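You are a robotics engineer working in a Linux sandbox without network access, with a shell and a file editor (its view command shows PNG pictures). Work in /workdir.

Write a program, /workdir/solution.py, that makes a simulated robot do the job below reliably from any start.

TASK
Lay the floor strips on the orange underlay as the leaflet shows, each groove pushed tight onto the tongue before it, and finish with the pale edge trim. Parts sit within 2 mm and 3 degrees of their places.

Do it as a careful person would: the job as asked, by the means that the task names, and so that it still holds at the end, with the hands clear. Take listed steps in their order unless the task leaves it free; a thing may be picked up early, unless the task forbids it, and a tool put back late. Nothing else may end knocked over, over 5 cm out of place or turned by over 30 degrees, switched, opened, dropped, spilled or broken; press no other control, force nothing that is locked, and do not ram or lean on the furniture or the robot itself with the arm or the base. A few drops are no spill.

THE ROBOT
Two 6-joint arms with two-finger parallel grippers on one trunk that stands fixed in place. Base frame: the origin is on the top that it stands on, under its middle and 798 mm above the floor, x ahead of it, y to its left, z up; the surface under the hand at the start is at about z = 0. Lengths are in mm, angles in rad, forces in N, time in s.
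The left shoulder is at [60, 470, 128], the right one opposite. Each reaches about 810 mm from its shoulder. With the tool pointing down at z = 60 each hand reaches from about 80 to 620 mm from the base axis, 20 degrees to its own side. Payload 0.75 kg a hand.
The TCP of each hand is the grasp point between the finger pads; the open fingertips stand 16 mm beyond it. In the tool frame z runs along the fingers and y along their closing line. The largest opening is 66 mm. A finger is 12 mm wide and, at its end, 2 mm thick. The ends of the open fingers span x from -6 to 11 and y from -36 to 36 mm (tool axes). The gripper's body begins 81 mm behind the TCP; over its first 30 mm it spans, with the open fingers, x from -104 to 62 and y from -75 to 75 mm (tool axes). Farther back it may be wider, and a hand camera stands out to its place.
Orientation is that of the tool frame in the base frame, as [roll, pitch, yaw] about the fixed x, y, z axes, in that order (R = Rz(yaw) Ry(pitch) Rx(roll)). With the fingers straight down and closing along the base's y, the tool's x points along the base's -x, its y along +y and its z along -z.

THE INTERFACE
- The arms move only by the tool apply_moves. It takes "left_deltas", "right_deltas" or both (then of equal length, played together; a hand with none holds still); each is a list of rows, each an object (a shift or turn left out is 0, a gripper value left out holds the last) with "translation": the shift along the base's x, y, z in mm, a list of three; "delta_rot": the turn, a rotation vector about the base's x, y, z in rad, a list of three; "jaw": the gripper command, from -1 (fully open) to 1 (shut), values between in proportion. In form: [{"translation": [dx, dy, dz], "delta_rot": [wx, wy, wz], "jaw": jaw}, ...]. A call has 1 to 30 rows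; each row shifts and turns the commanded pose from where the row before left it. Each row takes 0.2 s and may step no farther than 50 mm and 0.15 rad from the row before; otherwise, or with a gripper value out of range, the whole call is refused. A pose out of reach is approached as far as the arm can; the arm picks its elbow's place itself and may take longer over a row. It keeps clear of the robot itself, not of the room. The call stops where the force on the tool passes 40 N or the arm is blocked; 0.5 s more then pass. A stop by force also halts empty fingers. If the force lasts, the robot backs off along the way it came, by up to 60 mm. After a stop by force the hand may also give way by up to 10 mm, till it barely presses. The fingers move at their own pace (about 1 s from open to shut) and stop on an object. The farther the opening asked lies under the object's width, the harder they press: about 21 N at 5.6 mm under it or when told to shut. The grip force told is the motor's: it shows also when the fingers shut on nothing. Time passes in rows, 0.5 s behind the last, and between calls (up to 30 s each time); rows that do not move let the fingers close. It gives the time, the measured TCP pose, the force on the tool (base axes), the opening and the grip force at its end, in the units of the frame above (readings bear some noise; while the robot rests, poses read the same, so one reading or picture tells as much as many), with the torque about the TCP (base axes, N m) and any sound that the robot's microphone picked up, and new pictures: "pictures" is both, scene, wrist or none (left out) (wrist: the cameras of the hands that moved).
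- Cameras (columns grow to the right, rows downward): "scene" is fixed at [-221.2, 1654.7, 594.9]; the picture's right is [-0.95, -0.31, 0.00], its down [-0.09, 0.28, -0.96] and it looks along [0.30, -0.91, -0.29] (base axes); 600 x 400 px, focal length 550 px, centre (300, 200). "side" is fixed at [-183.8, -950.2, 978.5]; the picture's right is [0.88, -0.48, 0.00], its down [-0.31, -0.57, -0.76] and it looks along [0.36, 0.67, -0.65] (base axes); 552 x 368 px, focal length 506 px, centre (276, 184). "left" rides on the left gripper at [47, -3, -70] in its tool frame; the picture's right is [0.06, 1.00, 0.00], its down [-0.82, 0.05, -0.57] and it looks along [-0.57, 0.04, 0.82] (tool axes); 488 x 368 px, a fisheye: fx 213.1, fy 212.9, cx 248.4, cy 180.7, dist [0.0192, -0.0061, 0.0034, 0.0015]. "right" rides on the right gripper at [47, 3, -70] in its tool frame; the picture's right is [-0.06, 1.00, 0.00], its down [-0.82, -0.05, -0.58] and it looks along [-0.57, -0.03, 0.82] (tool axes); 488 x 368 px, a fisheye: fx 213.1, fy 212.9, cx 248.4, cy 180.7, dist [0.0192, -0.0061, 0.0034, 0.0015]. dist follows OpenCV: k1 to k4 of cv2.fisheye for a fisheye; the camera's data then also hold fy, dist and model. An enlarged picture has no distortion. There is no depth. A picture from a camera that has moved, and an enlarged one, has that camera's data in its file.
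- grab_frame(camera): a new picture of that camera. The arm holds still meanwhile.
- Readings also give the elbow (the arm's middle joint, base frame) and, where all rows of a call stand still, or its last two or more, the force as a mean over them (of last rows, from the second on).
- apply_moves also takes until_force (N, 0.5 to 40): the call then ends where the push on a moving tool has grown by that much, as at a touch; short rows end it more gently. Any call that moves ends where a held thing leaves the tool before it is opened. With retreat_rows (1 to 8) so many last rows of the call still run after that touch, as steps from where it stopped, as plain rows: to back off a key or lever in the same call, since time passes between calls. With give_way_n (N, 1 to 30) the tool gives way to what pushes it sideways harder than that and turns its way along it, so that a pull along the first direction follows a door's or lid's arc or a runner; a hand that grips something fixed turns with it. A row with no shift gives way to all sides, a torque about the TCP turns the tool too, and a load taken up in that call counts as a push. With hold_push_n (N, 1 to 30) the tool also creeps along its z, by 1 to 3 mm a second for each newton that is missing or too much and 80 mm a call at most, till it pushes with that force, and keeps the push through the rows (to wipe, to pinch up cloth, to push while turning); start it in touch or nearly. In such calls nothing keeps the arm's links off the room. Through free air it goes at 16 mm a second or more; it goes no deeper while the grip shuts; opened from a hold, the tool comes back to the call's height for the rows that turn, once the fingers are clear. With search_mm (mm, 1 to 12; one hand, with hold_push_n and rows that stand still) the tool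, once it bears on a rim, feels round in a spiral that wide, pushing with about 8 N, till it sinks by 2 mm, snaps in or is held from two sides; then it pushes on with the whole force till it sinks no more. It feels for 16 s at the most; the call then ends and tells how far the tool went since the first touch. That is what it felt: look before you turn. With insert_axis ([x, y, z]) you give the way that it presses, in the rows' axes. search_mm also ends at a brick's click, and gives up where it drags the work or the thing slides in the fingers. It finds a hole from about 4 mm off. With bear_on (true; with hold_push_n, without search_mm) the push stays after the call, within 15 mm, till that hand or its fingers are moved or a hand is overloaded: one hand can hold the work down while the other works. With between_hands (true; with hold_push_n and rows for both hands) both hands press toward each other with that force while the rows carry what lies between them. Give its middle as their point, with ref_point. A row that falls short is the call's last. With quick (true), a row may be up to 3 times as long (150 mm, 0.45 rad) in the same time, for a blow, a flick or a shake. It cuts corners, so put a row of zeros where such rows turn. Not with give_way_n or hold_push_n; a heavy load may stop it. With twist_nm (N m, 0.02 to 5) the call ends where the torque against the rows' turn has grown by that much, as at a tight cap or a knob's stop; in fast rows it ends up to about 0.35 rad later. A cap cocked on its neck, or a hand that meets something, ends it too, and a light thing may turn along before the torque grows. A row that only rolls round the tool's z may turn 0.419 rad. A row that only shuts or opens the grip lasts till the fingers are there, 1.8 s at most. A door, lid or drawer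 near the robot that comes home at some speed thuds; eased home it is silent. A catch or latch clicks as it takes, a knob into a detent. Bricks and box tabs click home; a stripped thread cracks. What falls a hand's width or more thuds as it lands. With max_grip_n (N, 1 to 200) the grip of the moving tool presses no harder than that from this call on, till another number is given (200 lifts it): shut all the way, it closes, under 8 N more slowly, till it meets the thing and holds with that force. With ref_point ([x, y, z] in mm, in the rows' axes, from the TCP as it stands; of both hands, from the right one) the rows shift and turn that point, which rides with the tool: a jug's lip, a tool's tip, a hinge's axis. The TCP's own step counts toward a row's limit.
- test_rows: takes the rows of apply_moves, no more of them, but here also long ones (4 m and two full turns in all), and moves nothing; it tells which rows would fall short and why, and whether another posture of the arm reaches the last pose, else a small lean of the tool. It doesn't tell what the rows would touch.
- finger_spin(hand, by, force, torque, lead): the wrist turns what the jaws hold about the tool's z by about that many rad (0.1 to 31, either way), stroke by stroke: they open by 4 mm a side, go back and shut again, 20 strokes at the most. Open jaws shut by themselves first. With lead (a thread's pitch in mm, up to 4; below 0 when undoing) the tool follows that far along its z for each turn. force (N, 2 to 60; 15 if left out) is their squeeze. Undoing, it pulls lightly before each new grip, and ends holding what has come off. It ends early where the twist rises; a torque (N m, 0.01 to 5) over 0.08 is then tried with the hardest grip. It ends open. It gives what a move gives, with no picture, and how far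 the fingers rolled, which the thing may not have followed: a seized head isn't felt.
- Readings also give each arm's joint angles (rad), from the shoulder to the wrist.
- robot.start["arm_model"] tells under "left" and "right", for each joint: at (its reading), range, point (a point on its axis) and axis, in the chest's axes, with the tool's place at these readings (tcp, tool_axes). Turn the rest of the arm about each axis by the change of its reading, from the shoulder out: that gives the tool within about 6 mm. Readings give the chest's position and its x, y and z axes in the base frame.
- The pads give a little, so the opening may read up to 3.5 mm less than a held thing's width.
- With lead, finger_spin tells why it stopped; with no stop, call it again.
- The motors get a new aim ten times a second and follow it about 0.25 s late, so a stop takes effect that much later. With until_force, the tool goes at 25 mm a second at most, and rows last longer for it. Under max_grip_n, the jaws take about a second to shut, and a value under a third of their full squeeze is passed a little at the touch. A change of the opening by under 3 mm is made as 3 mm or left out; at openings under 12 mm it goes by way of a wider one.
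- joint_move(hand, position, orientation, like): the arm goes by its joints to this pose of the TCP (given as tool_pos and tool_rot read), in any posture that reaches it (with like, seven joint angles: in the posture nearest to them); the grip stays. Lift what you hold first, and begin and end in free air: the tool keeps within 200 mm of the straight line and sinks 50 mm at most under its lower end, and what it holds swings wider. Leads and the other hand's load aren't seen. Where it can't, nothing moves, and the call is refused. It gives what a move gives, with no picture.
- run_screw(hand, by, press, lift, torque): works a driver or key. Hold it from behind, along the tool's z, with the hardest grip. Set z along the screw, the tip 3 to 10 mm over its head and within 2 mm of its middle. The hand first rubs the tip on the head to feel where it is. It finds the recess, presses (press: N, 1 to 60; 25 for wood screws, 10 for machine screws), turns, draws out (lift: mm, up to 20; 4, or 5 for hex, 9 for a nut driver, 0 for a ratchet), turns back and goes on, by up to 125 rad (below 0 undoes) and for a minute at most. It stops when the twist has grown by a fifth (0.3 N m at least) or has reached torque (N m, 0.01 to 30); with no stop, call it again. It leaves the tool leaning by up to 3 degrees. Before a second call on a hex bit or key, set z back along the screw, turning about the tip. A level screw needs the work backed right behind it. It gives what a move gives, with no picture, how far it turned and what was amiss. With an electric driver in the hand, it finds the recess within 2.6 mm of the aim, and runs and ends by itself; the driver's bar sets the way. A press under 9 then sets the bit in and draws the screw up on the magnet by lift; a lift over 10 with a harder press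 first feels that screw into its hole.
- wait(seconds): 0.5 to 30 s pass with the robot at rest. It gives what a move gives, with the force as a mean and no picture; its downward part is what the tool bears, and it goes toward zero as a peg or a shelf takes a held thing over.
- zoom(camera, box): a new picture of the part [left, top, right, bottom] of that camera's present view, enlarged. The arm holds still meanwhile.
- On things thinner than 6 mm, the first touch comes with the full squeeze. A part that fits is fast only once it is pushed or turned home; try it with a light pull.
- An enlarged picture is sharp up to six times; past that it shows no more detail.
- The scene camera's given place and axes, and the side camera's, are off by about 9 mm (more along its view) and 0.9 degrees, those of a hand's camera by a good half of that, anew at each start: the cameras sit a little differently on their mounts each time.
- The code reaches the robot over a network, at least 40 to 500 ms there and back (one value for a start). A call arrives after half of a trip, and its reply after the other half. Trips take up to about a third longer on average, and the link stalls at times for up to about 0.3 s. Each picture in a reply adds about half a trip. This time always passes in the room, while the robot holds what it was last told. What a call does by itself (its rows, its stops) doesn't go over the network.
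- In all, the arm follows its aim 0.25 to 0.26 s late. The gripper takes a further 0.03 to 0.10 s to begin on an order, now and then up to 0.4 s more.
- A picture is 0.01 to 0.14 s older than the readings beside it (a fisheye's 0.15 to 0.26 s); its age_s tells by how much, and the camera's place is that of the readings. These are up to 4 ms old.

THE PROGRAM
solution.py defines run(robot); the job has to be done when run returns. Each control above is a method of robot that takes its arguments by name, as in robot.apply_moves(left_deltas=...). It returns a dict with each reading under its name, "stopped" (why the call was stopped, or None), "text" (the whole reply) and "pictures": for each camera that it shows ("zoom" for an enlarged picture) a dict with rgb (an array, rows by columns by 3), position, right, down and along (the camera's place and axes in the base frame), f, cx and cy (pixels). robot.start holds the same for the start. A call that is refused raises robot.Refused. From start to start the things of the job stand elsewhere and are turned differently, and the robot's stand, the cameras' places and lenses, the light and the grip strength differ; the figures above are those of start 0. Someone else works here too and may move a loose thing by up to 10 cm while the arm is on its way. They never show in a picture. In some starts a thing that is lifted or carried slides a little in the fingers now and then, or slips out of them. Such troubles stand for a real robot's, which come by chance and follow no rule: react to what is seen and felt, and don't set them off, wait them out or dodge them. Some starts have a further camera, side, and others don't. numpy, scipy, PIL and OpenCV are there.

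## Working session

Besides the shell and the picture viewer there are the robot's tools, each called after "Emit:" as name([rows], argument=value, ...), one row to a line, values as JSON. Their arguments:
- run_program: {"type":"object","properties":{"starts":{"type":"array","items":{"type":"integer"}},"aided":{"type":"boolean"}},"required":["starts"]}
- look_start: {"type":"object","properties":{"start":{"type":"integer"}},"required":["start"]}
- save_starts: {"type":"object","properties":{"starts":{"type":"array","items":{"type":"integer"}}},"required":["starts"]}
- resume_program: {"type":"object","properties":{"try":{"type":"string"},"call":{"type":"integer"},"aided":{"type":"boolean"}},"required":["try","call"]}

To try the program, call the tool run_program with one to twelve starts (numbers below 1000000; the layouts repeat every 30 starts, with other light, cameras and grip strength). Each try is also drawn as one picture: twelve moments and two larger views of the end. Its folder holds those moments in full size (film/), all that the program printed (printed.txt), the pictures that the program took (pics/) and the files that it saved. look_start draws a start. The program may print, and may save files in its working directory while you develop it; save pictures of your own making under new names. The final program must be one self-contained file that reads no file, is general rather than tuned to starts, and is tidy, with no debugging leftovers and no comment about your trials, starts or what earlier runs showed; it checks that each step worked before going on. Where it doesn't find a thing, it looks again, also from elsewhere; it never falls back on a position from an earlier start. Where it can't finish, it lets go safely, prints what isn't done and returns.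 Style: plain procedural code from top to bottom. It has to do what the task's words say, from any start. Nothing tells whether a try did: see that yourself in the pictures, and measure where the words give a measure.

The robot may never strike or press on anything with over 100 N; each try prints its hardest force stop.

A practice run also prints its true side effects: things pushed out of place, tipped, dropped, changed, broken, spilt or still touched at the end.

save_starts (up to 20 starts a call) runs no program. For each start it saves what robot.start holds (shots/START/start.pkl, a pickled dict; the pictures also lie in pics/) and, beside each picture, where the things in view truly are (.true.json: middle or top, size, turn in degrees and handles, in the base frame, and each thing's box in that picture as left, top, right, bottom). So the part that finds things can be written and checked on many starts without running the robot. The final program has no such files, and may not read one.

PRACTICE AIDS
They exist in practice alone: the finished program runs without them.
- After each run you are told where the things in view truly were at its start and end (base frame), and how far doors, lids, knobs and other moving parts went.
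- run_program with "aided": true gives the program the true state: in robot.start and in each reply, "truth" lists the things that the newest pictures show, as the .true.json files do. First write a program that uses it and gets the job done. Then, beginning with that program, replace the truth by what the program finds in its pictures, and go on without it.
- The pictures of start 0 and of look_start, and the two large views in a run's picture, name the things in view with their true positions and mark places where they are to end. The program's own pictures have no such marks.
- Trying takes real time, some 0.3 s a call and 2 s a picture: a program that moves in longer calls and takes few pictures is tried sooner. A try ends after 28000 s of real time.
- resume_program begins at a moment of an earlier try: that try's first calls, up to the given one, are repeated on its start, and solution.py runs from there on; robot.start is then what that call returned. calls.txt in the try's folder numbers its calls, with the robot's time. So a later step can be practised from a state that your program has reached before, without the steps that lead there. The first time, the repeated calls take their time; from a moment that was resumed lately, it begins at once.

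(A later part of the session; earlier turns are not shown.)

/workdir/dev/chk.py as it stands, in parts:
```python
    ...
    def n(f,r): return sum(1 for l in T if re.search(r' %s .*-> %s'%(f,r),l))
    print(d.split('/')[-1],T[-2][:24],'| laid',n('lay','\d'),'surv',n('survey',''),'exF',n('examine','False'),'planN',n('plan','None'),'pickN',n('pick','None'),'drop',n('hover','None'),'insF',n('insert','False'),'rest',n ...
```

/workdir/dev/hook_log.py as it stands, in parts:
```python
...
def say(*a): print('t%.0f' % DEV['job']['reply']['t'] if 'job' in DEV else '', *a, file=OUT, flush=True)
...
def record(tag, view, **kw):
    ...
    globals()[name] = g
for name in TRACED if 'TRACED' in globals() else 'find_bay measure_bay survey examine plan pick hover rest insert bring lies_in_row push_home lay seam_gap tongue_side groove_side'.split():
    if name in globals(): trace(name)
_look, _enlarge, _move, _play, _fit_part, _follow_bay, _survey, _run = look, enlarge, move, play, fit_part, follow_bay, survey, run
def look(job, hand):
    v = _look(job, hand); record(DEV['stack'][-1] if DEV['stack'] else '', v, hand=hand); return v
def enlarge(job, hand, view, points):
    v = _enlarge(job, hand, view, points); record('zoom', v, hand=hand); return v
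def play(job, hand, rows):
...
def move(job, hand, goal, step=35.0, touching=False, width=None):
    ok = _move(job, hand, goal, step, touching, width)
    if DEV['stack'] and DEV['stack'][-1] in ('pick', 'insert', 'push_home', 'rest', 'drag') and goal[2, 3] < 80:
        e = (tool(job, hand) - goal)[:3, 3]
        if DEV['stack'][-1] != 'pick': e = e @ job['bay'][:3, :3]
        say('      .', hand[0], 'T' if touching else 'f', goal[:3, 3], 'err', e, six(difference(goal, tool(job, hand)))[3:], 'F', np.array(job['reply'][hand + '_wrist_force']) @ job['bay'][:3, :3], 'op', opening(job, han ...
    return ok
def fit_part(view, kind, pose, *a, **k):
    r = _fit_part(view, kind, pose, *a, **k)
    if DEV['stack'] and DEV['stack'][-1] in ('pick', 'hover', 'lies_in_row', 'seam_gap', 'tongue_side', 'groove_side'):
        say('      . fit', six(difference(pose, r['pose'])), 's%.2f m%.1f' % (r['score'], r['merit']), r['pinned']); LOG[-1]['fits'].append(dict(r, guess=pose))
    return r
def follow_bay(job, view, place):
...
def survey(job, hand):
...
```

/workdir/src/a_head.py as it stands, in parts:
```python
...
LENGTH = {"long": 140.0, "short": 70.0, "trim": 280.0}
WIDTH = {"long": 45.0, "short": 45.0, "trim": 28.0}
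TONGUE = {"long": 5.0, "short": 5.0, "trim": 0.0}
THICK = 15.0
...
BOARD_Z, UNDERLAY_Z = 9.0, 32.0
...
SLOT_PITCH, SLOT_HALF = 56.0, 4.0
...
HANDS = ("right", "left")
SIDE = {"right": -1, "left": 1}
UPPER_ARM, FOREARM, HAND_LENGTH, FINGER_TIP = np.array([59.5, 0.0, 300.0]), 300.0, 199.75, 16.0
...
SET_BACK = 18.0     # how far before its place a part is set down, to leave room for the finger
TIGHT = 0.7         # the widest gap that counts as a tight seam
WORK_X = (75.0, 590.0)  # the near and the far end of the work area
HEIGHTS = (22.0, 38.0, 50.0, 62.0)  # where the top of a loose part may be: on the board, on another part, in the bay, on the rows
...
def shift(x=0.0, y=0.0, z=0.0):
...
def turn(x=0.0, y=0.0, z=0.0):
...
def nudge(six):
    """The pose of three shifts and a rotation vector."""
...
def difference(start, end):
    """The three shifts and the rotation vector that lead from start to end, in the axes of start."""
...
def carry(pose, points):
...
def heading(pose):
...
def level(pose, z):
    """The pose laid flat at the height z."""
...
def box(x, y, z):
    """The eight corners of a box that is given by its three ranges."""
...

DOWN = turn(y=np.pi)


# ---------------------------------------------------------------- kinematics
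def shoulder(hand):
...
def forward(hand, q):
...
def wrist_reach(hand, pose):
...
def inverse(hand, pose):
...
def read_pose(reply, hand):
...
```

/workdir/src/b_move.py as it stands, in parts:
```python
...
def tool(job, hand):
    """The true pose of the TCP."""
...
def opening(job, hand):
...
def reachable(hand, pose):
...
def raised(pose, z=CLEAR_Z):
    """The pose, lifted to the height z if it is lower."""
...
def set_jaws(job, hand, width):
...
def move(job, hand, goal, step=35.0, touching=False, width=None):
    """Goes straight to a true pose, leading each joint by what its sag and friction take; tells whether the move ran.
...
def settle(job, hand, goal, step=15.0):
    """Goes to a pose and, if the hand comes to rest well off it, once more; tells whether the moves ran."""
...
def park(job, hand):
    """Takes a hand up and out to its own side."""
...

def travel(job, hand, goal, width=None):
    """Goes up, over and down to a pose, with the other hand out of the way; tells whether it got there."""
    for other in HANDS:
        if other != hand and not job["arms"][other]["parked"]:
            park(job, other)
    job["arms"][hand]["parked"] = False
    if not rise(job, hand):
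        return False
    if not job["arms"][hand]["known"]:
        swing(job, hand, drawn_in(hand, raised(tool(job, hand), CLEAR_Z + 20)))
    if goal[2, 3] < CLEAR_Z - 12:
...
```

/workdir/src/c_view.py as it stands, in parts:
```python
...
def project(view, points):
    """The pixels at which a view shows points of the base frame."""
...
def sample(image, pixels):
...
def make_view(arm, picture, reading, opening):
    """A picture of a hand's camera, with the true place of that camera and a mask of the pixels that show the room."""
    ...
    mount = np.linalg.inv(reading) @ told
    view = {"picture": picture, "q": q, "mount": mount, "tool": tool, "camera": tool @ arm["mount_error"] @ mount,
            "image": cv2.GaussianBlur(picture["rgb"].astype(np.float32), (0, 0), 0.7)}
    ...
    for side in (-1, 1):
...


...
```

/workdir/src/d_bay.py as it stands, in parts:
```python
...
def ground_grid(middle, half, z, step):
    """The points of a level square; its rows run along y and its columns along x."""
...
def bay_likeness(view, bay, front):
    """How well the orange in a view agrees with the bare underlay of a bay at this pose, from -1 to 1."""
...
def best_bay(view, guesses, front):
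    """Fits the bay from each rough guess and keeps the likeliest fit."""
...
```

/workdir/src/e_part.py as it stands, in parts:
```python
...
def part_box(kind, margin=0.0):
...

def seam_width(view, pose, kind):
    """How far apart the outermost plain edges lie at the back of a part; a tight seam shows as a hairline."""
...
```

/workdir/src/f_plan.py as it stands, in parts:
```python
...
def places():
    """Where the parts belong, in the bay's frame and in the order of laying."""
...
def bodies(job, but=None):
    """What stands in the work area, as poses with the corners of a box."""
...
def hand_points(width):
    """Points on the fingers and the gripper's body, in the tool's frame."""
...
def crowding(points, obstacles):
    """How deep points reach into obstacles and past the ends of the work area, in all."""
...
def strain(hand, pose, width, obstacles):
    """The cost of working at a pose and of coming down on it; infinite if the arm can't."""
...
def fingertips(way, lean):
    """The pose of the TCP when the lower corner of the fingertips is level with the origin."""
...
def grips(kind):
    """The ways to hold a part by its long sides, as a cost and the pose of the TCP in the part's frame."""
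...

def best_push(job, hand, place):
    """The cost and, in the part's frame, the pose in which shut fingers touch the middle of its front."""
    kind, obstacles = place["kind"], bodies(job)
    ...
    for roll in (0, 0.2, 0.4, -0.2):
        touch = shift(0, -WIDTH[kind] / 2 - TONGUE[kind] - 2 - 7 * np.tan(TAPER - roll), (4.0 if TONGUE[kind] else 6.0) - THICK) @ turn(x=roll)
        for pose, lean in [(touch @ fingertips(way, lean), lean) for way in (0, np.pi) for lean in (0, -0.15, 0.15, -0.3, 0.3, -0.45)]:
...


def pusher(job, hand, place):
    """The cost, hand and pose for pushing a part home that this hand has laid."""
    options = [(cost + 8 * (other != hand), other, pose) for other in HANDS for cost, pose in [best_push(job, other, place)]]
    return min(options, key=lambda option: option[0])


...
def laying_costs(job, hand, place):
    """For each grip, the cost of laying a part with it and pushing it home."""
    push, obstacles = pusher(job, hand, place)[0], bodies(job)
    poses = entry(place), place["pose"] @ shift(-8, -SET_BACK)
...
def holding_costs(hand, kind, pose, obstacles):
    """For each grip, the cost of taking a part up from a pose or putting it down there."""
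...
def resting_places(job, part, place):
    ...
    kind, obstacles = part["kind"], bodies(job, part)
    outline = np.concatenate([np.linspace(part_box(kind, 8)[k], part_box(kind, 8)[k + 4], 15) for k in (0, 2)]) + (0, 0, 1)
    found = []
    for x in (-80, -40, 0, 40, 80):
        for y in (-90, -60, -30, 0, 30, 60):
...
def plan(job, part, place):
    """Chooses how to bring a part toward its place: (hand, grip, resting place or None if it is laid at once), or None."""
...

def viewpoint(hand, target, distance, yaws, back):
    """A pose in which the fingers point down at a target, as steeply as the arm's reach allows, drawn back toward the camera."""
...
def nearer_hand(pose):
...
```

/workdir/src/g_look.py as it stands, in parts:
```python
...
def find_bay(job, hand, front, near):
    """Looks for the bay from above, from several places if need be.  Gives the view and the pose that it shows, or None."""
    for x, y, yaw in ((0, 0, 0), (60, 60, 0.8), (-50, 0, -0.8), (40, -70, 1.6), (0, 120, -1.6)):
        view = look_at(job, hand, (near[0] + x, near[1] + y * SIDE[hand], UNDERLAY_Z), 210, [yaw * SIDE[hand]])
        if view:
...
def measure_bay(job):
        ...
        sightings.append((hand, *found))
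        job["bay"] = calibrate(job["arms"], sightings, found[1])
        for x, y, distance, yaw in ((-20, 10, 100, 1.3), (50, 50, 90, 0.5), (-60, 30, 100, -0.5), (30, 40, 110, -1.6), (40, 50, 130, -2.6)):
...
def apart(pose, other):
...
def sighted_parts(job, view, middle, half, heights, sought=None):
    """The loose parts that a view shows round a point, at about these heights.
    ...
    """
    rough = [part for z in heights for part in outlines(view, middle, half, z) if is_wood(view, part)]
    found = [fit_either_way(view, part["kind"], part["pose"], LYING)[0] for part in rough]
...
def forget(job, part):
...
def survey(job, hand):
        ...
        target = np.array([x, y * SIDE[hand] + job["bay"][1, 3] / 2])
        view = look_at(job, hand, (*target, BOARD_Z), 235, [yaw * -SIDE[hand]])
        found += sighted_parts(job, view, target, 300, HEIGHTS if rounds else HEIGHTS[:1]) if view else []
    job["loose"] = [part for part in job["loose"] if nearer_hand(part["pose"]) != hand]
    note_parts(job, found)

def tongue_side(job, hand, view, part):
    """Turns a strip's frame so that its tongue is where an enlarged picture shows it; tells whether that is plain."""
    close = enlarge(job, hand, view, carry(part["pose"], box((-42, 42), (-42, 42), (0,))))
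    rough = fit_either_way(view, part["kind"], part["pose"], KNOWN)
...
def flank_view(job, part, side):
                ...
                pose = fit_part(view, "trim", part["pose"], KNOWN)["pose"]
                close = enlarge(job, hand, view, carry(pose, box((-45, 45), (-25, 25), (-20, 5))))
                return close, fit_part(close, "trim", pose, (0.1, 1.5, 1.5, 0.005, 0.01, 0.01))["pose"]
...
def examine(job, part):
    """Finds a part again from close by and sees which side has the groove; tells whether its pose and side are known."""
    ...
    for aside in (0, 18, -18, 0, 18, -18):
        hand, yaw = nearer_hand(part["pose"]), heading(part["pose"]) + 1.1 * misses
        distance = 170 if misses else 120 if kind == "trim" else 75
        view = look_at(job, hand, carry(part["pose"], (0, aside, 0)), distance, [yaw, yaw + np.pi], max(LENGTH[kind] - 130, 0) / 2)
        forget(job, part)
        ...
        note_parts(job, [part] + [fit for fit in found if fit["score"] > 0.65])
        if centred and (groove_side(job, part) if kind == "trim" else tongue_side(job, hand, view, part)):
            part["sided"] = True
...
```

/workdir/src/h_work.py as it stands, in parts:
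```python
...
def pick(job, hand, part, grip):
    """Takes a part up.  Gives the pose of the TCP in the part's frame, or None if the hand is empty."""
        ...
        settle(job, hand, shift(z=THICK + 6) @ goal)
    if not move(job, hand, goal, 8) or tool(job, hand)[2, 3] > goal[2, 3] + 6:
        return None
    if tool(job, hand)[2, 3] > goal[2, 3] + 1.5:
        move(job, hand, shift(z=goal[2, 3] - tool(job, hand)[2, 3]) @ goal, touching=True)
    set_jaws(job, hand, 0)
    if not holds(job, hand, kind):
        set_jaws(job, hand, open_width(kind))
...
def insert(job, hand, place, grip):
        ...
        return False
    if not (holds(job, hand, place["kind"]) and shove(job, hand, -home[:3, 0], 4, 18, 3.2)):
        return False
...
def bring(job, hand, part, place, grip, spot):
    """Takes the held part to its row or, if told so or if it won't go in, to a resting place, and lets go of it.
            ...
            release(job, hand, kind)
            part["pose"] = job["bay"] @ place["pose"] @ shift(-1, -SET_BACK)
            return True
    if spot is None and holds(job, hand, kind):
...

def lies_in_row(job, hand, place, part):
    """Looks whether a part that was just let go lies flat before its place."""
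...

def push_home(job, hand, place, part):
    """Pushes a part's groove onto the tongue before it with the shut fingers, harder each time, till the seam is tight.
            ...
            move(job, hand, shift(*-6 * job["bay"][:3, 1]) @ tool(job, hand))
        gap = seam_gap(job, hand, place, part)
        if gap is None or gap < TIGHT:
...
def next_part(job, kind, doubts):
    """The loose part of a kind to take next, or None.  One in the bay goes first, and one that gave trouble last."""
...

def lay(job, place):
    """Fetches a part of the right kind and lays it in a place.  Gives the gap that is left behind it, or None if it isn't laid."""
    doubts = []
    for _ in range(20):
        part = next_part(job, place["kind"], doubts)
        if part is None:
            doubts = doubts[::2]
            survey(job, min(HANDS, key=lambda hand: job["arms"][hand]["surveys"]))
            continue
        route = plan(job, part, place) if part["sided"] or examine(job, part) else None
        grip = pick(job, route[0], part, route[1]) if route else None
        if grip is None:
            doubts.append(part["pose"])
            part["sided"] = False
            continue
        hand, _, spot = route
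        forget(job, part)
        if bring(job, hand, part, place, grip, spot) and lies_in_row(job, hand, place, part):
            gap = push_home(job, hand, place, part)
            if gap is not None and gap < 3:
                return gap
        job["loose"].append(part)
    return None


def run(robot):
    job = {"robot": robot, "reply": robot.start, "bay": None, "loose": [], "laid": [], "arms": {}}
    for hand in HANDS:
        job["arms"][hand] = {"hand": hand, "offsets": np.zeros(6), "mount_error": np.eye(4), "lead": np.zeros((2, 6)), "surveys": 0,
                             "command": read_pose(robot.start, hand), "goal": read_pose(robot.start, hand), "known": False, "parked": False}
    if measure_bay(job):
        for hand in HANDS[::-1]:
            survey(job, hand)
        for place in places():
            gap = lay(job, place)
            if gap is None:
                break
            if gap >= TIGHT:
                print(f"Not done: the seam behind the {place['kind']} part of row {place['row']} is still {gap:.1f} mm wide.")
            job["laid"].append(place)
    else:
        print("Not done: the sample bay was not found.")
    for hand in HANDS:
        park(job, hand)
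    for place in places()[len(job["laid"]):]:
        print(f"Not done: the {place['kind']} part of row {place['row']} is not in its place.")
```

```bash
cd /workdir && cat > dev/ed.py <<'EOF'
import re
def sub(f,a,b):
    f='/workdir/src/'+f; s=open(f).read(); assert s.count(a)==1,(f,a,s.count(a)); open(f,'w').write(s.replace(a,b))
def redef(f,name,text):
    """replace a whole top-level function (text='' deletes it)"""
    f='/workdir/src/'+f; s=open(f).read()
    m=re.search(r'^def %s\(.*?(?=^\S|\Z)'%name,s,re.S|re.M); assert m,name
    open(f,'w').write(s[:m.start()]+(text.strip('\n')+'\n\n\n' if text else '')+s[m.end():])
EOF
cd dev && python3 - <<'EOF'
from ed import *
redef('b_move.py','shove','''
def shove(job, hand, direction, free, limit, lag, force):
    """Moves along a direction, past the first free mm in short steps, till something holds the hand back or it has gone limit mm.

    It is held back when it falls behind by lag, or by a little and with that much more force.  Tells whether it was.
    """
    start, least, light = job["arms"][hand]["goal"], 1.5, np.inf
    for distance in np.arange(free, limit + lag + 2, 2.0):
        goal = shift(*direction * distance) @ start
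        if not move(job, hand, goal, 6, touching=True):
            return False
        behind, push = (goal - tool(job, hand))[:3, 3] @ direction, -direction @ job["reply"][hand + "_wrist_force"]
        if behind > least + lag or (behind > least + 1.2 and push > light + force):
            return True
        if distance - behind > limit:
            return False
        least, light = np.clip(behind, 0, least), min(light, push)
    return False
''')
sub('c_view.py','''view = {"picture": picture, "q": q,''','''view = {"hand": arm["hand"], "picture": picture, "q": q,''')
redef('d_bay.py','calibrate','''
def calibrate(arms, sightings, touches, bay):
    """Finds the joint offsets and camera mounts with which all sightings show the bay at one place; gives that place.

    Touches are a hand with the joint angles at which its fingertips met the underlay.
    """
    corners = box((-100, 100), (-100, 100), (0,))
    spread = np.tile(np.r_[[0.03] * 6, [3.5] * 3, [0.008] * 3], 2)

    def misses(values):
        place = level(bay, UNDERLAY_Z) @ nudge([*values[24:26], 0, 0, 0, values[26]])
        errors = dict(zip(HANDS, (values[:24] * spread).reshape(2, 12)))
        seen = [forward(view["hand"], view["q"] + errors[view["hand"]][:6]) @ nudge(errors[view["hand"]][6:]) @ view["mount"]
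                @ np.linalg.inv(view["camera"]) @ pose for view, pose in sightings]
        tips = [carry(forward(hand, q + errors[hand][:6]), (0, 0, FINGER_TIP))[2] - UNDERLAY_Z for hand, q in touches]
        return np.r_[np.ravel([carry(pose, corners) - carry(place, corners) for pose in seen]), np.repeat(tips, 3), values[:24]]

    values = least_squares(misses, np.zeros(27), loss="soft_l1", f_scale=1.5, ftol=1e-4, x_scale="jac").x
    for hand, errors in zip(HANDS, (values[:24] * spread).reshape(2, 12)):
        arms[hand]["offsets"], arms[hand]["mount_error"] = errors[:6], nudge(errors[6:])
    return level(bay, UNDERLAY_Z) @ nudge([*values[24:26], 0, 0, 0, values[26]])
''')
redef('e_part.py','is_wood','''
def hue(view, part):
    """How much redder than green, and how much greener than blue, the upper face of a part looks."""
    pixels = project(view, carry(part["pose"], ground_grid((0, 0), 9, 0, 3) * (LENGTH[part["kind"]] / 30, 1, 1)))
    shown = sample(view["clear"], pixels) > 0
    return -np.diff(np.median(np.log(sample(view["image"], pixels)[shown] + 12), axis=0)) if shown.any() else np.zeros(2)


def is_wood(arm, colour):
    """Whether a hue is that of wood, rather than of the underlay, red paint or grey board."""
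    return colour[1] > max(0.35 * colour[0], 0.05) and colour[0] < arm["wood"][0] + 0.13


def is_pale(arm, colour):
    """Whether a hue is that of a strip's bare underside, rather than of its top."""
    return colour[0] < arm["wood"][0] - 0.09 and np.arctan2(*colour) < np.arctan2(*arm["wood"]) - 0.12
''')
redef('e_part.py','seam_width','''
def seam_width(view, pose, x):
    """The width of the dark line, over 20 mm about x, along the x axis of a pose.  None if it isn't in view."""
    along, across = np.meshgrid(np.arange(x - 10, x + 10, 0.5), np.arange(-9, 9, 0.25))
    pixels = project(view, carry(pose, np.stack([along, across, 0 * along], -1)))
    if not sample(view["clear"], pixels).all():
        return None
    shade = sample(view["picture"]["rgb"].astype(np.float32), pixels).mean((1, 2)) + 5
    return 0.25 * np.convolve(1 - shade / ndimage.grey_closing(shade, 25), np.ones(17)).max()
''')
redef('f_plan.py','viewpoint','''
def viewpoints(hand, target, distance, yaws, back):
    """Poses, with their costs, in which the fingers point down at a target, drawn back toward the camera."""
    toward = (shoulder(hand) - target)[:2] / np.linalg.norm((shoulder(hand) - target)[:2])
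    slants = [toward * slant for slant in np.arange(-0.3, 0.8, 0.05)] + [(slant, 0) for slant in (0.1, 0.2, 0.3, 0.45)]
    options = [(np.hypot(x, y), shift(*target) @ turn(-y, x) @ turn(z=yaw) @ DOWN @ shift(back, 0, -distance)) for x, y in slants for yaw in yaws]
    return [(20 * slant + crowding(carry(pose, hand_points(66)), []), pose) for slant, pose in options if reachable(hand, pose)]
''')
sub('f_plan.py','part_box(kind, 8)[k + 4], 15)','part_box(kind, 8)[k + 4], 40)')
redef('g_look.py','look_at','''
def look_at(job, hands, target, distance, yaws, back=0.0):
    """Takes a picture of a point from about that distance with one of the hands, or None if none gets there."""
    options = [(cost + 3 * job["arms"][hand]["parked"], hand, pose) for hand in hands
               for cost, pose in viewpoints(hand, np.array(target, float), distance, yaws, back)]
    for _, hand, pose in sorted(options, key=lambda option: option[0])[:2]:
        if travel(job, hand, pose, 66):
            return look(job, hand)
    return None
''')
redef('g_look.py','enlarge','''
def enlarge(job, view, points):
    """An enlarged picture of the part of a view in which the points lie."""
    hand, pixels, size = view["hand"], project(view, points), view["picture"]["rgb"].shape[1::-1]
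    low = np.clip(pixels.min(0), 0, np.subtract(size, 40))
    frame = np.r_[low, np.clip(pixels.max(0), low + 40, size)].round().astype(int).tolist()
    picture = job["robot"].zoom(camera=hand, box=frame)["pictures"]["zoom"]
    return make_view(job["arms"][hand], picture, read_pose(job["reply"], hand), opening(job, hand))
''')
sub('g_look.py','view = look_at(job, hand, (near[0]','view = look_at(job, [hand], (near[0]')
redef('g_look.py','measure_bay','''
def touch_underlay(job, hand):
    """Feels for the underlay with the shut fingers.  Gives a list with the hand and its joint angles at the touch, or an empty one."""
    spots = [shift(*carry(job["bay"], (x, y, 0))) @ fingertips(0, 0) for x in (-SLOT_PITCH / 2, SLOT_PITCH / 2) for y in (-50, 20)]
    spot = min(spots, key=lambda spot: strain(hand, spot, 0, []) + np.linalg.norm(wrist_reach(hand, spot)) / 100)
    if travel(job, hand, shift(z=16) @ spot, 0) and shove(job, hand, BELOW, 8, 26, 5, 6):
        return [(hand, inverse(hand, read_pose(job["reply"], hand)))]
    return []


def measure_bay(job):
    """Looks at the empty bay in many postures of both arms, to learn its place and the errors of the arms' readings."""
    front, sightings, touches = places()[0]["front"], [], []
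    for hand in HANDS:
        found = find_bay(job, hand, front, (330, 0) if job["bay"] is None else job["bay"][:2, 3])
        if not found:
            return False
        sightings.append(found)
        job["bay"] = calibrate(job["arms"], sightings, touches, found[1])
        for x, y, distance, yaw in ((-20, 10, 100, 1.3), (50, 50, 90, 0.5), (-60, 30, 100, -0.5), (30, 40, 110, -1.6), (40, 50, 130, -2.6)):
            view = look_at(job, [hand], job["bay"][:3, 3] + (x, y * SIDE[hand], 0), distance, [yaw * SIDE[hand]])
            if view:
                pose, share, _ = best_bay(view, [job["bay"] @ shift(*way) for way in ((0, 0), (-10, 0), (10, 0), (0, 10), (0, -10))], front)
                if share > 0.6 and bay_likeness(view, pose, front) > 0.6:
                    sightings.append((view, pose))
                    job["bay"] = calibrate(job["arms"], sightings, touches, job["bay"])
        touches += touch_underlay(job, hand)
        job["bay"] = calibrate(job["arms"], sightings, touches, job["bay"])
    return True
''')
sub('a_head.py','DOWN = turn(y=np.pi)\n','DOWN = turn(y=np.pi)\nBELOW = np.array([0.0, 0.0, -1.0])\n')
sub('g_look.py','if is_wood(view, part)]','if is_wood(job["arms"][view["hand"]], hue(view, part))]')
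sub('g_look.py','''        view = look_at(job, hand, (*target, BOARD_Z), 235, [yaw * -SIDE[hand]])
        found += sighted_parts(job, view, target, 300, HEIGHTS if rounds else HEIGHTS[:1]) if view else []
''','''        view = look_at(job, [hand], (*target, BOARD_Z), 235, [yaw * -SIDE[hand]])
        if view:
            seen = sighted_parts(job, view, target, 300, HEIGHTS if rounds else HEIGHTS[:1])
            found += seen
            hues += [hue(view, part) for part in seen if part["kind"] != "trim" and part["score"] > 0.6]
    if hues and not rounds:
        job["arms"][hand]["wood"] = np.median(hues, axis=0)
''')
sub('g_look.py','''    found = []
    for x, y, yaw in spots:''','''    found, hues = [], []
    for x, y, yaw in spots:''')
sub('g_look.py','def tongue_side(job, hand, view, part):','def tongue_side(job, view, part):')
sub('g_look.py','close = enlarge(job, hand, view, carry(part["pose"]','close = enlarge(job, view, carry(part["pose"]')
sub('g_look.py','close = enlarge(job, hand, view, carry(pose, box((-45','close = enlarge(job, view, carry(pose, box((-45')
sub('g_look.py','''hand, yaw = nearer_hand(part["pose"]), heading(part["pose"]) + 1.1 * misses''','''yaw = heading(part["pose"]) + 1.1 * misses''')
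sub('g_look.py','view = look_at(job, hand, carry(part["pose"], (0, aside, 0))','view = look_at(job, HANDS, carry(part["pose"], (0, aside, 0))')
sub('g_look.py','tongue_side(job, hand, view, part)):','tongue_side(job, view, part)):')
redef('g_look.py','seam_gap','''
def widest_gap(job, place):
    """Looks along the seam behind a place from right above it.

    Gives the widest gap, how far from the middle of the place that is, and the last view; or None if it can't be seen.
    """
    half, yaw, gaps = LENGTH[place["kind"]] / 2, heading(job["bay"]), []
    seam = job["bay"] @ place["pose"] @ shift(y=WIDTH[place["kind"]] / 2)
    for middle in (0,) if half < 100 else (-70, 70):
        view = look_at(job, HANDS, carry(seam, (middle, -3, 0)), 75, [yaw, yaw + np.pi])
        spots = middle + np.arange(15, min(2 * half, 140), 20) - min(half, 70) - 5 * np.linspace(0, 1, int(min(2 * half, 140) / 20))
        widths = [(seam_width(view, seam, x), x) for x in spots] if view else []
        if sum(width is not None for width, _ in widths) < len(spots) / 2:
            return None
        gaps += [(width, x) for width, x in widths if width is not None]
    return *max(gaps), view


def seam_gap(job, place, part):
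    """Looks at a part in its row and updates its pose.  Gives the widest gap behind it and where that is, or None if it isn't there."""
    kind = place["kind"]
    for _ in range(2):
        seen = widest_gap(job, place)
        if not seen:
            continue
        gap, x, view = seen
        follow_bay(job, view, dict(place, front=place["front"] - WIDTH[kind]))
        home = job["bay"] @ place["pose"]
        fit = max((fit_part(view, kind, home @ shift(y=y), (1.5, 3, 1.5, 0.01, 0.01, 0.02)) for y in (0, -9, -SET_BACK)), key=lambda fit: fit["merit"])
        if fit["pinned"]:
            part["pose"], behind = fit["pose"], -difference(home, fit["pose"])[1]
            return (behind, 0.0) if behind > 4 else (gap, x)
    return None
''')
sub('g_look.py','''        spots = middle + np.arange(15, min(2 * half, 140), 20) - min(half, 70) - 5 * np.linspace(0, 1, int(min(2 * half, 140) / 20))
''','''        spots = middle + np.linspace(-1, 1, 7) * (min(half, 70) - 15)
''')
sub('a_head.py','TIGHT = 0.7         # the widest gap that counts as a tight seam','TIGHT = 0.48        # the widest dark line that counts as a tight seam')
sub('h_work.py','''    if not move(job, hand, goal, 8) or tool(job, hand)[2, 3] > goal[2, 3] + 6:
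        return None
    if tool(job, hand)[2, 3] > goal[2, 3] + 1.5:
        move(job, hand, shift(z=goal[2, 3] - tool(job, hand)[2, 3]) @ goal, touching=True)
    set_jaws(job, hand, 0)
''','''    if not move(job, hand, shift(z=7) @ goal, 8) or tool(job, hand)[2, 3] > goal[2, 3] + 11:
        return None
    shove(job, hand, BELOW, 3, 9, 3, 5)
    if tool(job, hand)[2, 3] > goal[2, 3] + 6:
        return None
    set_jaws(job, hand, 0)
''')
sub('h_work.py','shove(job, hand, -home[:3, 0], 4, 18, 3.2)','shove(job, hand, -home[:3, 0], 4, 18, 3.2, 6)')
redef('h_work.py','lies_in_row','''
def lies_in_row(job, place, part):
    """Whether a part lies flat before its place, ready to be pushed home."""
    x, y, z, roll, pitch, yaw = difference(job["bay"] @ place["pose"], part["pose"])
    return abs(x) < 5 and -SET_BACK - 12 < y < 4 and z + abs(pitch) * LENGTH[part["kind"]] / 2 < 8 and max(abs(roll), abs(yaw)) < 0.12


def look_back(job, hand, part):
    """Looks how a part that was just let go has come to lie; tells whether it was seen."""
    move(job, hand, raised(tool(job, hand)), width=66)
    fit = fit_part(look(job, hand), part["kind"], part["pose"], (2.5, 3, 2, 0.015, 0.03, 0.04))
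    part["pose"] = fit["pose"]
    return fit["pinned"]
''')
redef('h_work.py','push_home','''
def push(job, place, x, gap, firmness):
    """Pushes with the shut fingers on the front of a part, x from its middle, that lies about gap before its place."""
    x = np.clip(x, 14 - LENGTH[place["kind"]] / 2, LENGTH[place["kind"]] / 2 - 14)
    _, hand, touch = pusher(job, working_hand(job), place, x)
    start = job["bay"] @ place["pose"] @ shift(y=-gap - 8) @ touch
    if travel(job, hand, shift(z=22) @ start, 0) and settle(job, hand, start, 8):
        shove(job, hand, job["bay"][:3, 1], gap + 4, gap + 14, 8 * firmness, 5 * firmness)
        move(job, hand, shift(*-6 * job["bay"][:3, 1]) @ tool(job, hand))


def push_home(job, place, part):
    """Pushes a part's groove onto the tongue before it, harder each time and where it gapes most, till the seam is tight.

    Gives the gap that is left, or None if the part is no longer seen in its row.
    """
    gap, x = -difference(job["bay"] @ place["pose"], part["pose"])[1], 0.0
    for firmness in (1, 1.3, 1.7, 2):
        push(job, place, 0.6 * x, gap, firmness)
        seen = seam_gap(job, place, part)
        if not seen:
            return None
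        gap, x = seen
        if gap < TIGHT:
            break
    return gap


def tighten(job):
    """Checks every seam of the finished floor, and pushes on the trim where one has opened.  Gives the rows that still gape."""
    trim = job["laid"][-1]
    rows = {place["row"]: dict(trim, pose=shift(y=place["front"] + TONGUE["long"] - WIDTH["trim"] / 2, z=THICK)) for place in job["laid"]}
    for firmness in (1.3, 2, None):
        gaps = {row: widest_gap(job, place) for row, place in rows.items()}
        gaps = {row: seen for row, seen in gaps.items() if not seen or seen[0] >= TIGHT}
        rows = {row: rows[row] for row in gaps}
        for seen in filter(None, gaps.values()) if firmness else ():
            push(job, trim, 0.8 * seen[1], 0.0, firmness)
    return list(rows)
''')
redef('h_work.py','lay','''
def lay(job, place):
    """Fetches a part of the right kind and lays it in a place; tells whether it did."""
    doubts = []
    for _ in range(20):
        part = next_part(job, place["kind"], doubts)
        if part is None:
            doubts = doubts[::2]
            survey(job, min(HANDS, key=lambda hand: job["arms"][hand]["surveys"]))
            continue
        if not (part["sided"] or examine(job, part)):
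            doubts.append(part["pose"])
            continue
        if not lies_in_row(job, place, part):
            route = plan(job, part, place)
            grip = pick(job, route[0], part, route[1]) if route else None
            if grip is None:
                doubts.append(part["pose"])
                part["sided"] = False
                continue
            hand, _, spot = route
            forget(job, part)
            if not (bring(job, hand, part, place, grip, spot) and look_back(job, hand, part) and lies_in_row(job, place, part)):
                job["loose"].append(part)
                continue
        forget(job, part)
        gap = push_home(job, place, part)
        if gap is not None and gap < 3:
            return True
        part["sided"] = False
        job["loose"].append(part)
    return False
''')
sub('h_work.py','''            part["pose"] = job["bay"] @ place["pose"] @ shift(-1, -SET_BACK)
''','''            part.update(pose=job["bay"] @ place["pose"] @ shift(-1, -SET_BACK), sided=False)
''')
redef('h_work.py','run','''
def run(robot):
    job = {"robot": robot, "reply": robot.start, "bay": None, "loose": [], "laid": [], "arms": {}}
    for hand in HANDS:
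        job["arms"][hand] = {"hand": hand, "offsets": np.zeros(6), "mount_error": np.eye(4), "lead": np.zeros((2, 6)),
                             "command": read_pose(robot.start, hand), "goal": read_pose(robot.start, hand), "known": False,
                             "parked": False, "surveys": 0, "wood": np.array([0.43, 0.43])}
    if measure_bay(job):
        for hand in HANDS[::-1]:
            survey(job, hand)
        for place in places():
            if not lay(job, place):
                break
            job["laid"].append(place)
        else:
            for row in tighten(job):
                print(f"Not done: the seam behind row {row} was not seen to be tight.")
    else:
        print("Not done: the sample bay was not found.")
    for hand in HANDS:
        park(job, hand)
    for place in places()[len(job["laid"]):]:
        print(f"Not done: the {place['kind']} part of row {place['row']} is not in its place.")
''')
sub('f_plan.py','def best_push(job, hand, place):','def best_push(job, hand, place, x):')
sub('f_plan.py','touch the middle of its front."""','touch its front, x from its middle."""')
sub('f_plan.py','touch = shift(0, -WIDTH','touch = shift(x, -WIDTH')
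sub('f_plan.py','def pusher(job, hand, place):','def pusher(job, hand, place, x):')
sub('f_plan.py','best_push(job, other, place)]]','best_push(job, other, place, x)]]')
sub('f_plan.py','pusher(job, hand, place)[0]','pusher(job, hand, place, 0)[0]')
sub('b_move.py','def travel(','''def working_hand(job):
    return min(HANDS, key=lambda hand: job["arms"][hand]["parked"])


def travel(''')
s=open('hook_log.py').read()
s=s.replace("""def enlarge(job, hand, view, points):
    v = _enlarge(job, hand, view, points); record('zoom', v, hand=hand); return v""","""def enlarge(job, view, points):
    v = _enlarge(job, view, points); record('zoom', v, hand=v['hand']); return v""")
s=s.replace("bring lies_in_row push_home","bring look_back push widest_gap tighten touch_underlay push_home").replace("'hover', 'lies_in_row'","'hover', 'look_back'").replace("'insert', 'push_home', 'rest'","'insert', 'push', 'touch_underlay', 'rest'")
open('hook_log.py','w').write(s)
s=open('chk.py').read()
s=s.replace("n('lay','\\d')","n('lay','True')").replace("'rowF',n('lies_in_row','False')","'push',n('push','')")
s=s.replace("'gap>',n('seam_gap','(0\\.[7-9]|[1-9])')","'gap>',n('widest_gap','\\((0\\.(4[89]|[5-9])|[1-9])')")
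open('chk.py','w').write(s)
EOF
cat > hook_drop.py <<'EOF'


def true_parts(truth):
    out = []
    for t in truth:
        if 'strip' in t['name'] or 'trim' in t['name']:
            k = 'trim' if 'trim' in t['name'] else t['name'].split()[0]
            out.append(({'kind': k, 'pose': shift(*t['centre']) @ turn(z=np.radians(t['yaw'] - 90)) @ shift(0, TONGUE[k] / 2, 7.5), 'score': 1.0, 'sided': False}, t))
    return out
def edge_spot(job, rng):
    u, w = rng.uniform(-1, 1), rng.normal(0, 14); front = places()[len(job['laid'])]['front']
    x, y = [(150 * u, 130 + w), (150 * u, -132 + w), (152 + w, 130 * u), (-152 + w, 130 * u), (130 * u, front + w), (152 + w, 130 * u), (-152 + w, 130 * u)][rng.integers(7)]
    return job['bay'] @ shift(x, y) @ turn(z=rng.integers(4) * np.pi / 2 + rng.normal(0, .35))
_lay = lay
def lay(job, place):
    rng = DEV.setdefault('rng', np.random.default_rng(int(job['bay'][0, 3] * 1000)))
    DEV['job'] = job
    if len(job['laid']) < DEV.setdefault('first', rng.integers(1, 5)): return _lay(job, place)
    for n in range(16):
        stock = [p for p in job['loose'] if p['score'] > .6 and (p['kind'] != 'trim' or rng.random() < .5)]
        if not stock: break
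        part = stock[rng.integers(len(stock))]
        if not examine(job, part): forget(job, part); continue
        forget(job, part); kind = part['kind']
        costs = {h: holding_costs(h, kind, part['pose'], bodies(job)) + [c for c, _ in grips(kind)] for h in HANDS}
        hand = min(HANDS, key=lambda h: costs[h].min())
        if costs[hand].min() > 12: continue
        grip = pick(job, hand, part, grips(kind)[costs[hand].argmin()][1])
        if grip is None: continue
        for _ in range(300):
            goal = raised(edge_spot(job, rng) @ grip); a = rng.uniform(0, 6.3); way = shift(35 * np.cos(a), 35 * np.sin(a))
            if reachable(hand, way @ goal) and reachable(hand, np.linalg.inv(way) @ goal): break
        travel(job, hand, np.linalg.inv(way) @ goal)
        move(job, hand, way @ goal, 15, width=66)
        DEV['stack'].append('drop%d' % n)
        mid = (goal @ np.linalg.inv(grip))[:3, 3]
        for yaw in (0, 2.1, -2.1):
            if look_at(job, HANDS, (mid[0], mid[1], 40), 130, [yaw, yaw + .4, yaw - .4]): LOG[-1].update(kind=kind, mid=mid)
        DEV['stack'].pop()
        near = [(p, t) for p, t in true_parts(DEV['truth']) if p['kind'] == kind and t['centre'] not in DEV.setdefault('old', [])
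                and not any(apart(p['pose'], q['pose']) < 12 for q in job['loose']) and not any(apart(p['pose'], job['bay'] @ q['pose']) < 8 and t['tilt'] < 2 and t['centre'][2] < 42 for q in job['laid'])]
        if near:
            p, t = min(near, key=lambda e: np.linalg.norm(e[0]['pose'][:2, 3] - mid[:2])); LOG[-1]['fell'] = t
            say('FELL', n, kind, t['centre'], t['yaw'], 'tilt', t['tilt'], 'bay', difference(job['bay'], p['pose'])[:2], 'off %.0f' % np.linalg.norm(p['pose'][:2, 3] - mid[:2]))
            if t['tilt'] < 12: job['loose'].append(p)
            else: DEV['old'].append(t['centre'])
    return False
EOF
cd ..; dev/build.sh dev/hook_log.py dev/hook_drop.py
```

```text
1464 solution.py
```

Emit:
run_program(starts=[154,159,161,152,157,151], aided=true)

```text
start 154: the program ran to its end; ended at 968 s after 530 calls; force stops 0; side effects: none; picture: runs/021_start154/film.png
truly, at the start (base frame, mm): sample bay middle [375.0, -10.0, 36.0], turned -5.0 degrees; long floor strip middle [290.0, -243.0, 17.0], turned -92.0 degrees; long floor strip middle [290.0, -323.0, 17.0], turned -89.0 degrees; short floor strip middle [295.0, 257.0, 17.0], turned -92.0 degrees; long floor strip middle [292.0, -463.0, 16.0], turned 171.0 degrees; short floor strip middle [478.0, 392.0, 17.0], turned -27.0 degrees; long floor strip middle [460.0, -243.0, 17.0], turned -89.0 degrees; long floor strip middle [460.0, -323.0, 17.0], turned -92.0 degrees; short floor strip middle [493.0, 243.0, 17.0], turned 58.0 degrees; long floor strip middle [485.0, -470.0, 15.0], turned 47.0 degrees; short floor strip middle [371.0, 434.0, 9.0], turned 116.0 degrees; pale edge trim middle [365.0, 175.0, 17.0], turned -90.0 degrees; grey work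 board middle [495.0, -30.0, 5.0], turned -90.0 degrees; leaflet middle [684.0, -30.0, 142.0], turned -90.0 degrees
truly, at the end (base frame, mm): sample bay middle [375.0, -9.0, 36.0], turned -5.0 degrees; long floor strip middle [450.0, 52.0, 40.0], turned 85.0 degrees; long floor strip middle [240.0, -46.0, 47.0], turned 85.0 degrees; short floor strip middle [271.0, 21.0, 40.0], turned 85.0 degrees; long floor strip middle [242.0, -145.0, 40.0], turned 178.0 degrees; short floor strip middle [73.0, 18.0, 8.0], turned -3.0 degrees; long floor strip middle [310.0, 63.0, 40.0], turned 85.0 degrees; long floor strip middle [378.0, 13.0, 40.0], turned 86.0 degrees; short floor strip middle [296.0, 38.0, 55.0], turned -95.0 degrees; long floor strip middle [172.0, 17.0, 31.0], turned -95.0 degrees; short floor strip middle [280.0, -30.0, 58.0], turned 169.0 degrees; pale edge trim middle [170.0, 91.0, 38.0], turned 84.0 degrees
Not done: the short part of row 2 is not in its place.
Not done: the long part of row 3 is not in its place.
Not done: the long part of row 3 is not in its place.
Not done: the short part of row 4 is not in its place.
Not done: the long part of row 4 is not in its place.
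Not done: the short part of row 4 is not in its place.
Not done: the trim part of row 5 is not in its place.

start 159: the program ran to its end; ended at 544 s after 366 calls; force stops 0; side effects: none; picture: runs/021_start159/film.png
truly, at the start (base frame, mm): sample bay middle [293.0, -58.0, 36.0], turned -179.0 degrees; long floor strip middle [290.0, -243.0, 17.0], turned -92.0 degrees; long floor strip middle [290.0, -323.0, 17.0], turned -88.0 degrees; short floor strip middle [496.0, 256.0, 17.0], turned 41.0 degrees; long floor strip middle [290.0, -403.0, 17.0], turned -88.0 degrees; short floor strip middle [424.0, 397.0, 17.0], turned 24.0 degrees; long floor strip middle [460.0, -243.0, 17.0], turned -88.0 degrees; long floor strip middle [558.0, -353.0, 17.0], turned 99.0 degrees; short floor strip middle [325.0, 421.0, 13.0], turned 79.0 degrees; long floor strip middle [453.0, -462.0, 16.0], turned -113.0 degrees; short floor strip middle [395.0, 264.0, 17.0], turned -137.0 degrees; pale edge trim middle [365.0, 175.0, 17.0], turned -90.0 degrees; grey work board middle [495.0, -30.0, 5.0], turned -90.0 degrees; leaflet middle [684.0, -30.0, 142.0], turned -90.0 degrees
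truly, at the end (base frame, mm): sample bay middle [293.0, -58.0, 36.0], turned -178.0 degrees; long floor strip middle [226.0, -127.0, 40.0], turned -88.0 degrees; long floor strip middle [295.0, -80.0, 40.0], turned -88.0 degrees; short floor strip middle [400.0, -77.0, 40.0], turned -88.0 degrees; long floor strip middle [290.0, -403.0, 17.0], turned -88.0 degrees; short floor strip middle [361.0, 119.0, 17.0], turned -77.0 degrees; long floor strip middle [365.0, -123.0, 40.0], turned -88.0 degrees; long floor strip middle [487.0, -142.0, 38.0], turned 94.0 degrees; short floor strip middle [157.0, 128.0, 12.0], turned 135.0 degrees; long floor strip middle [453.0, -462.0, 16.0], turned -113.0 degrees; short floor strip middle [211.0, 96.0, 27.0], turned -78.0 degrees; pale edge trim middle [365.0, 175.0, 17.0], turned -90.0 degrees
Not done: the short part of row 2 is not in its place.
Not done: the long part of row 3 is not in its place.
Not done: the long part of row 3 is not in its place.
Not done: the short part of row 4 is not in its place.
Not done: the long part of row 4 is not in its place.
Not done: the short part of row 4 is not in its place.
Not done: the trim part of row 5 is not in its place.

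start 161: the program ran to its end; ended at 557 s after 308 calls; force stops 0; side effects: none; picture: runs/021_start161/film.png
truly, at the start (base frame, mm): sample bay middle [291.0, -37.0, 36.0], turned 4.0 degrees; long floor strip middle [290.0, -243.0, 17.0], turned -92.0 degrees; long floor strip middle [290.0, -323.0, 17.0], turned -89.0 degrees; short floor strip middle [295.0, 282.0, 17.0], turned -92.0 degrees; long floor strip middle [335.0, -462.0, 16.0], turned -162.0 degrees; short floor strip middle [435.0, 423.0, 13.0], turned -172.0 degrees; long floor strip middle [460.0, -243.0, 17.0], turned -89.0 degrees; long floor strip middle [460.0, -323.0, 17.0], turned -92.0 degrees; short floor strip middle [322.0, 414.0, 13.0], turned -101.0 degrees; long floor strip middle [478.0, -419.0, 17.0], turned 99.0 degrees; short floor strip middle [468.0, 288.0, 17.0], turned 150.0 degrees; pale edge trim middle [365.0, 175.0, 17.0], turned -90.0 degrees; grey work board middle [495.0, -30.0, 5.0], turned -90.0 degrees; leaflet middle [684.0, -30.0, 142.0], turned -90.0 degrees
truly, at the end (base frame, mm): sample bay middle [291.0, -36.0, 36.0], turned 4.0 degrees; long floor strip middle [301.0, -212.0, 25.0], turned -68.0 degrees; long floor strip middle [216.0, 26.0, 40.0], turned 94.0 degrees; short floor strip middle [353.0, -19.0, 47.0], turned 8.0 degrees; long floor strip middle [425.0, -188.0, 17.0], turned -88.0 degrees; short floor strip middle [184.0, -21.0, 40.0], turned 94.0 degrees; long floor strip middle [460.0, -243.0, 17.0], turned -88.0 degrees; long floor strip middle [356.0, 36.0, 40.0], turned 94.0 degrees; short floor strip middle [303.0, 141.0, 26.0], turned -8.0 degrees; long floor strip middle [478.0, -419.0,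 17.0], turned 99.0 degrees; short floor strip middle [280.0, 49.0, 62.0], turned 6.0 degrees; pale edge trim middle [365.0, 175.0, 17.0], turned -90.0 degrees
Not done: the long part of row 2 is not in its place.
Not done: the short part of row 2 is not in its place.
Not done: the long part of row 3 is not in its place.
Not done: the long part of row 3 is not in its place.
Not done: the short part of row 4 is not in its place.
Not done: the long part of row 4 is not in its place.
Not done: the short part of row 4 is not in its place.
Not done: the trim part of row 5 is not in its place.

start 152: the program ran to its end; ended at 1009 s after 562 calls; force stops 0; side effects: none; picture: runs/021_start152/film.png
truly, at the start (base frame, mm): sample bay middle [350.0, -30.0, 36.0], turned -90.0 degrees; long floor strip middle [290.0, -243.0, 17.0], turned -92.0 degrees; long floor strip middle [290.0, -323.0, 17.0], turned -89.0 degrees; short floor strip middle [326.0, 257.0, 17.0], turned 56.0 degrees; long floor strip middle [278.0, -462.0, 16.0], turned 5.0 degrees; short floor strip middle [470.0, 248.0, 17.0], turned -70.0 degrees; long floor strip middle [460.0, -243.0, 17.0], turned -89.0 degrees; long floor strip middle [460.0, -323.0, 17.0], turned -92.0 degrees; short floor strip middle [446.0, 424.0, 13.0], turned 105.0 degrees; long floor strip middle [528.0, -472.0, 14.0], turned -97.0 degrees; short floor strip middle [285.0, 390.0, 17.0], turned -38.0 degrees; pale edge trim middle [365.0, 175.0, 17.0], turned -90.0 degrees; grey work board middle [495.0, -30.0, 5.0], turned -90.0 degrees; leaflet middle [684.0, -30.0, 142.0], turned -90.0 degrees
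truly, at the end (base frame, mm): sample bay middle [351.0, -30.0, 36.0], turned -90.0 degrees; long floor strip middle [184.0, -107.0, 31.0], turned 85.0 degrees; long floor strip middle [417.0, 39.0, 40.0], turned -1.0 degrees; short floor strip middle [371.0, 75.0, 40.0], turned 1.0 degrees; long floor strip middle [386.0, -210.0, 25.0], turned -88.0 degrees; short floor strip middle [257.0, 100.0, 45.0], turned 84.0 degrees; long floor strip middle [460.0, -244.0, 17.0], turned -88.0 degrees; long floor strip middle [418.0, -101.0, 40.0], turned 0.0 degrees; short floor strip middle [303.0, 104.0, 63.0], turned -2.0 degrees; long floor strip middle [175.0, -8.0, 12.0], turned -5.0 degrees; short floor strip middle [331.0, 184.0, 17.0], turned 160.0 degrees; pale edge trim middle [286.0, 149.0, 39.0], turned 61.0 degrees
Not done: the long part of row 2 is not in its place.
Not done: the short part of row 2 is not in its place.
Not done: the long part of row 3 is not in its place.
Not done: the long part of row 3 is not in its place.
Not done: the short part of row 4 is not in its place.
Not done: the long part of row 4 is not in its place.
Not done: the short part of row 4 is not in its place.
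Not done: the trim part of row 5 is not in its place.

start 157: the program ran to its end; ended at 786 s after 452 calls; force stops 0; side effects: none; picture: runs/021_start157/film.png
truly, at the start (base frame, mm): sample bay middle [350.0, -30.0, 36.0], turned -90.0 degrees; long floor strip middle [290.0, -243.0, 17.0], turned -92.0 degrees; long floor strip middle [290.0, -323.0, 17.0], turned -89.0 degrees; short floor strip middle [284.0, 429.0, 13.0], turned -142.0 degrees; long floor strip middle [330.0, -454.0, 17.0], turned 1.0 degrees; short floor strip middle [293.0, 312.0, 17.0], turned -95.0 degrees; long floor strip middle [460.0, -243.0, 17.0], turned -89.0 degrees; long floor strip middle [460.0, -323.0, 17.0], turned -92.0 degrees; short floor strip middle [431.0, 469.0, 8.0], turned -48.0 degrees; long floor strip middle [455.0, -447.0, 17.0], turned -155.0 degrees; short floor strip middle [470.0, 263.0, 17.0], turned 167.0 degrees; pale edge trim middle [281.0, 226.0, 17.0], turned 83.0 degrees; grey work board middle [495.0, -30.0, 5.0], turned -90.0 degrees; leaflet middle [684.0, -30.0, 142.0], turned -90.0 degrees
truly, at the end (base frame, mm): sample bay middle [351.0, -30.0, 36.0], turned -90.0 degrees; long floor strip middle [434.0, -192.0, 49.0], turned 4.0 degrees; long floor strip middle [296.0, -118.0, 47.0], turned -98.0 degrees; short floor strip middle [448.0, 94.0, 62.0], turned 0.0 degrees; long floor strip middle [170.0, -235.0, 12.0], turned 9.0 degrees; short floor strip middle [389.0, 79.0, 54.0], turned 171.0 degrees; long floor strip middle [460.0, -243.0, 17.0], turned -89.0 degrees; long floor strip middle [274.0, -164.0, 46.0], turned 76.0 degrees; short floor strip middle [351.0, 82.0, 53.0], turned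 100.0 degrees; long floor strip middle [418.0, 41.0, 40.0], turned 0.0 degrees; short floor strip middle [227.0, 88.0, 44.0], turned -1.0 degrees; pale edge trim middle [281.0, 226.0, 17.0], turned 83.0 degrees
Not done: the long part of row 1 is not in its place.
Not done: the short part of row 2 is not in its place.
Not done: the long part of row 2 is not in its place.
Not done: the short part of row 2 is not in its place.
Not done: the long part of row 3 is not in its place.
Not done: the long part of row 3 is not in its place.
Not done: the short part of row 4 is not in its place.
Not done: the long part of row 4 is not in its place.
Not done: the short part of row 4 is not in its place.
Not done: the trim part of row 5 is not in its place.

start 151: the program ran to its end; ended at 734 s after 471 calls; force stops 0; side effects: none; picture: runs/021_start151/film.png
truly, at the start (base frame, mm): sample bay middle [396.0, -2.0, 36.0], turned 179.0 degrees; long floor strip middle [290.0, -193.0, 17.0], turned -92.0 degrees; long floor strip middle [290.0, -273.0, 17.0], turned -89.0 degrees; short floor strip middle [389.0, 369.0, 17.0], turned -34.0 degrees; long floor strip middle [294.0, -406.0, 17.0], turned -157.0 degrees; short floor strip middle [284.0, 295.0, 17.0], turned 96.0 degrees; long floor strip middle [460.0, -193.0, 17.0], turned -89.0 degrees; long floor strip middle [478.0, -284.0, 17.0], turned -92.0 degrees; short floor strip middle [362.0, 476.0, 13.0], turned -8.0 degrees; long floor strip middle [465.0, -396.0, 17.0], turned 69.0 degrees; short floor strip middle [515.0, 324.0, 17.0], turned -173.0 degrees; pale edge trim middle [428.0, 188.0, 17.0], turned -90.0 degrees; grey work board middle [495.0, 20.0, 5.0], turned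 -90.0 degrees; leaflet middle [684.0, 20.0, 142.0], turned -90.0 degrees
truly, at the end (base frame, mm): sample bay middle [396.0, -2.0, 36.0], turned 179.0 degrees; long floor strip middle [326.0, -92.0, 63.0], turned 96.0 degrees; long floor strip middle [466.0, -70.0, 40.0], turned -91.0 degrees; short floor strip middle [276.0, 144.0, 43.0], turned 169.0 degrees; long floor strip middle [208.0, -43.0, 35.0], turned 108.0 degrees; short floor strip middle [339.0, 190.0, 17.0], turned -7.0 degrees; long floor strip middle [460.0, -193.0, 17.0], turned -89.0 degrees; long floor strip middle [326.0, -68.0, 40.0], turned -91.0 degrees; short floor strip middle [362.0, 476.0, 13.0], turned -8.0 degrees; long floor strip middle [396.0, -24.0, 40.0], turned -91.0 degrees; short floor strip middle [502.0, -26.0, 40.0], turned -91.0 degrees; pale edge trim middle [328.0, 105.0, 45.0], turned -100.0 degrees
Not done: the short part of row 2 is not in its place.
Not done: the long part of row 3 is not in its place.
Not done: the long part of row 3 is not in its place.
Not done: the short part of row 4 is not in its place.
Not done: the long part of row 4 is not in its place.
Not done: the short part of row 4 is not in its place.
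Not done: the trim part of row 5 is not in its place.
```

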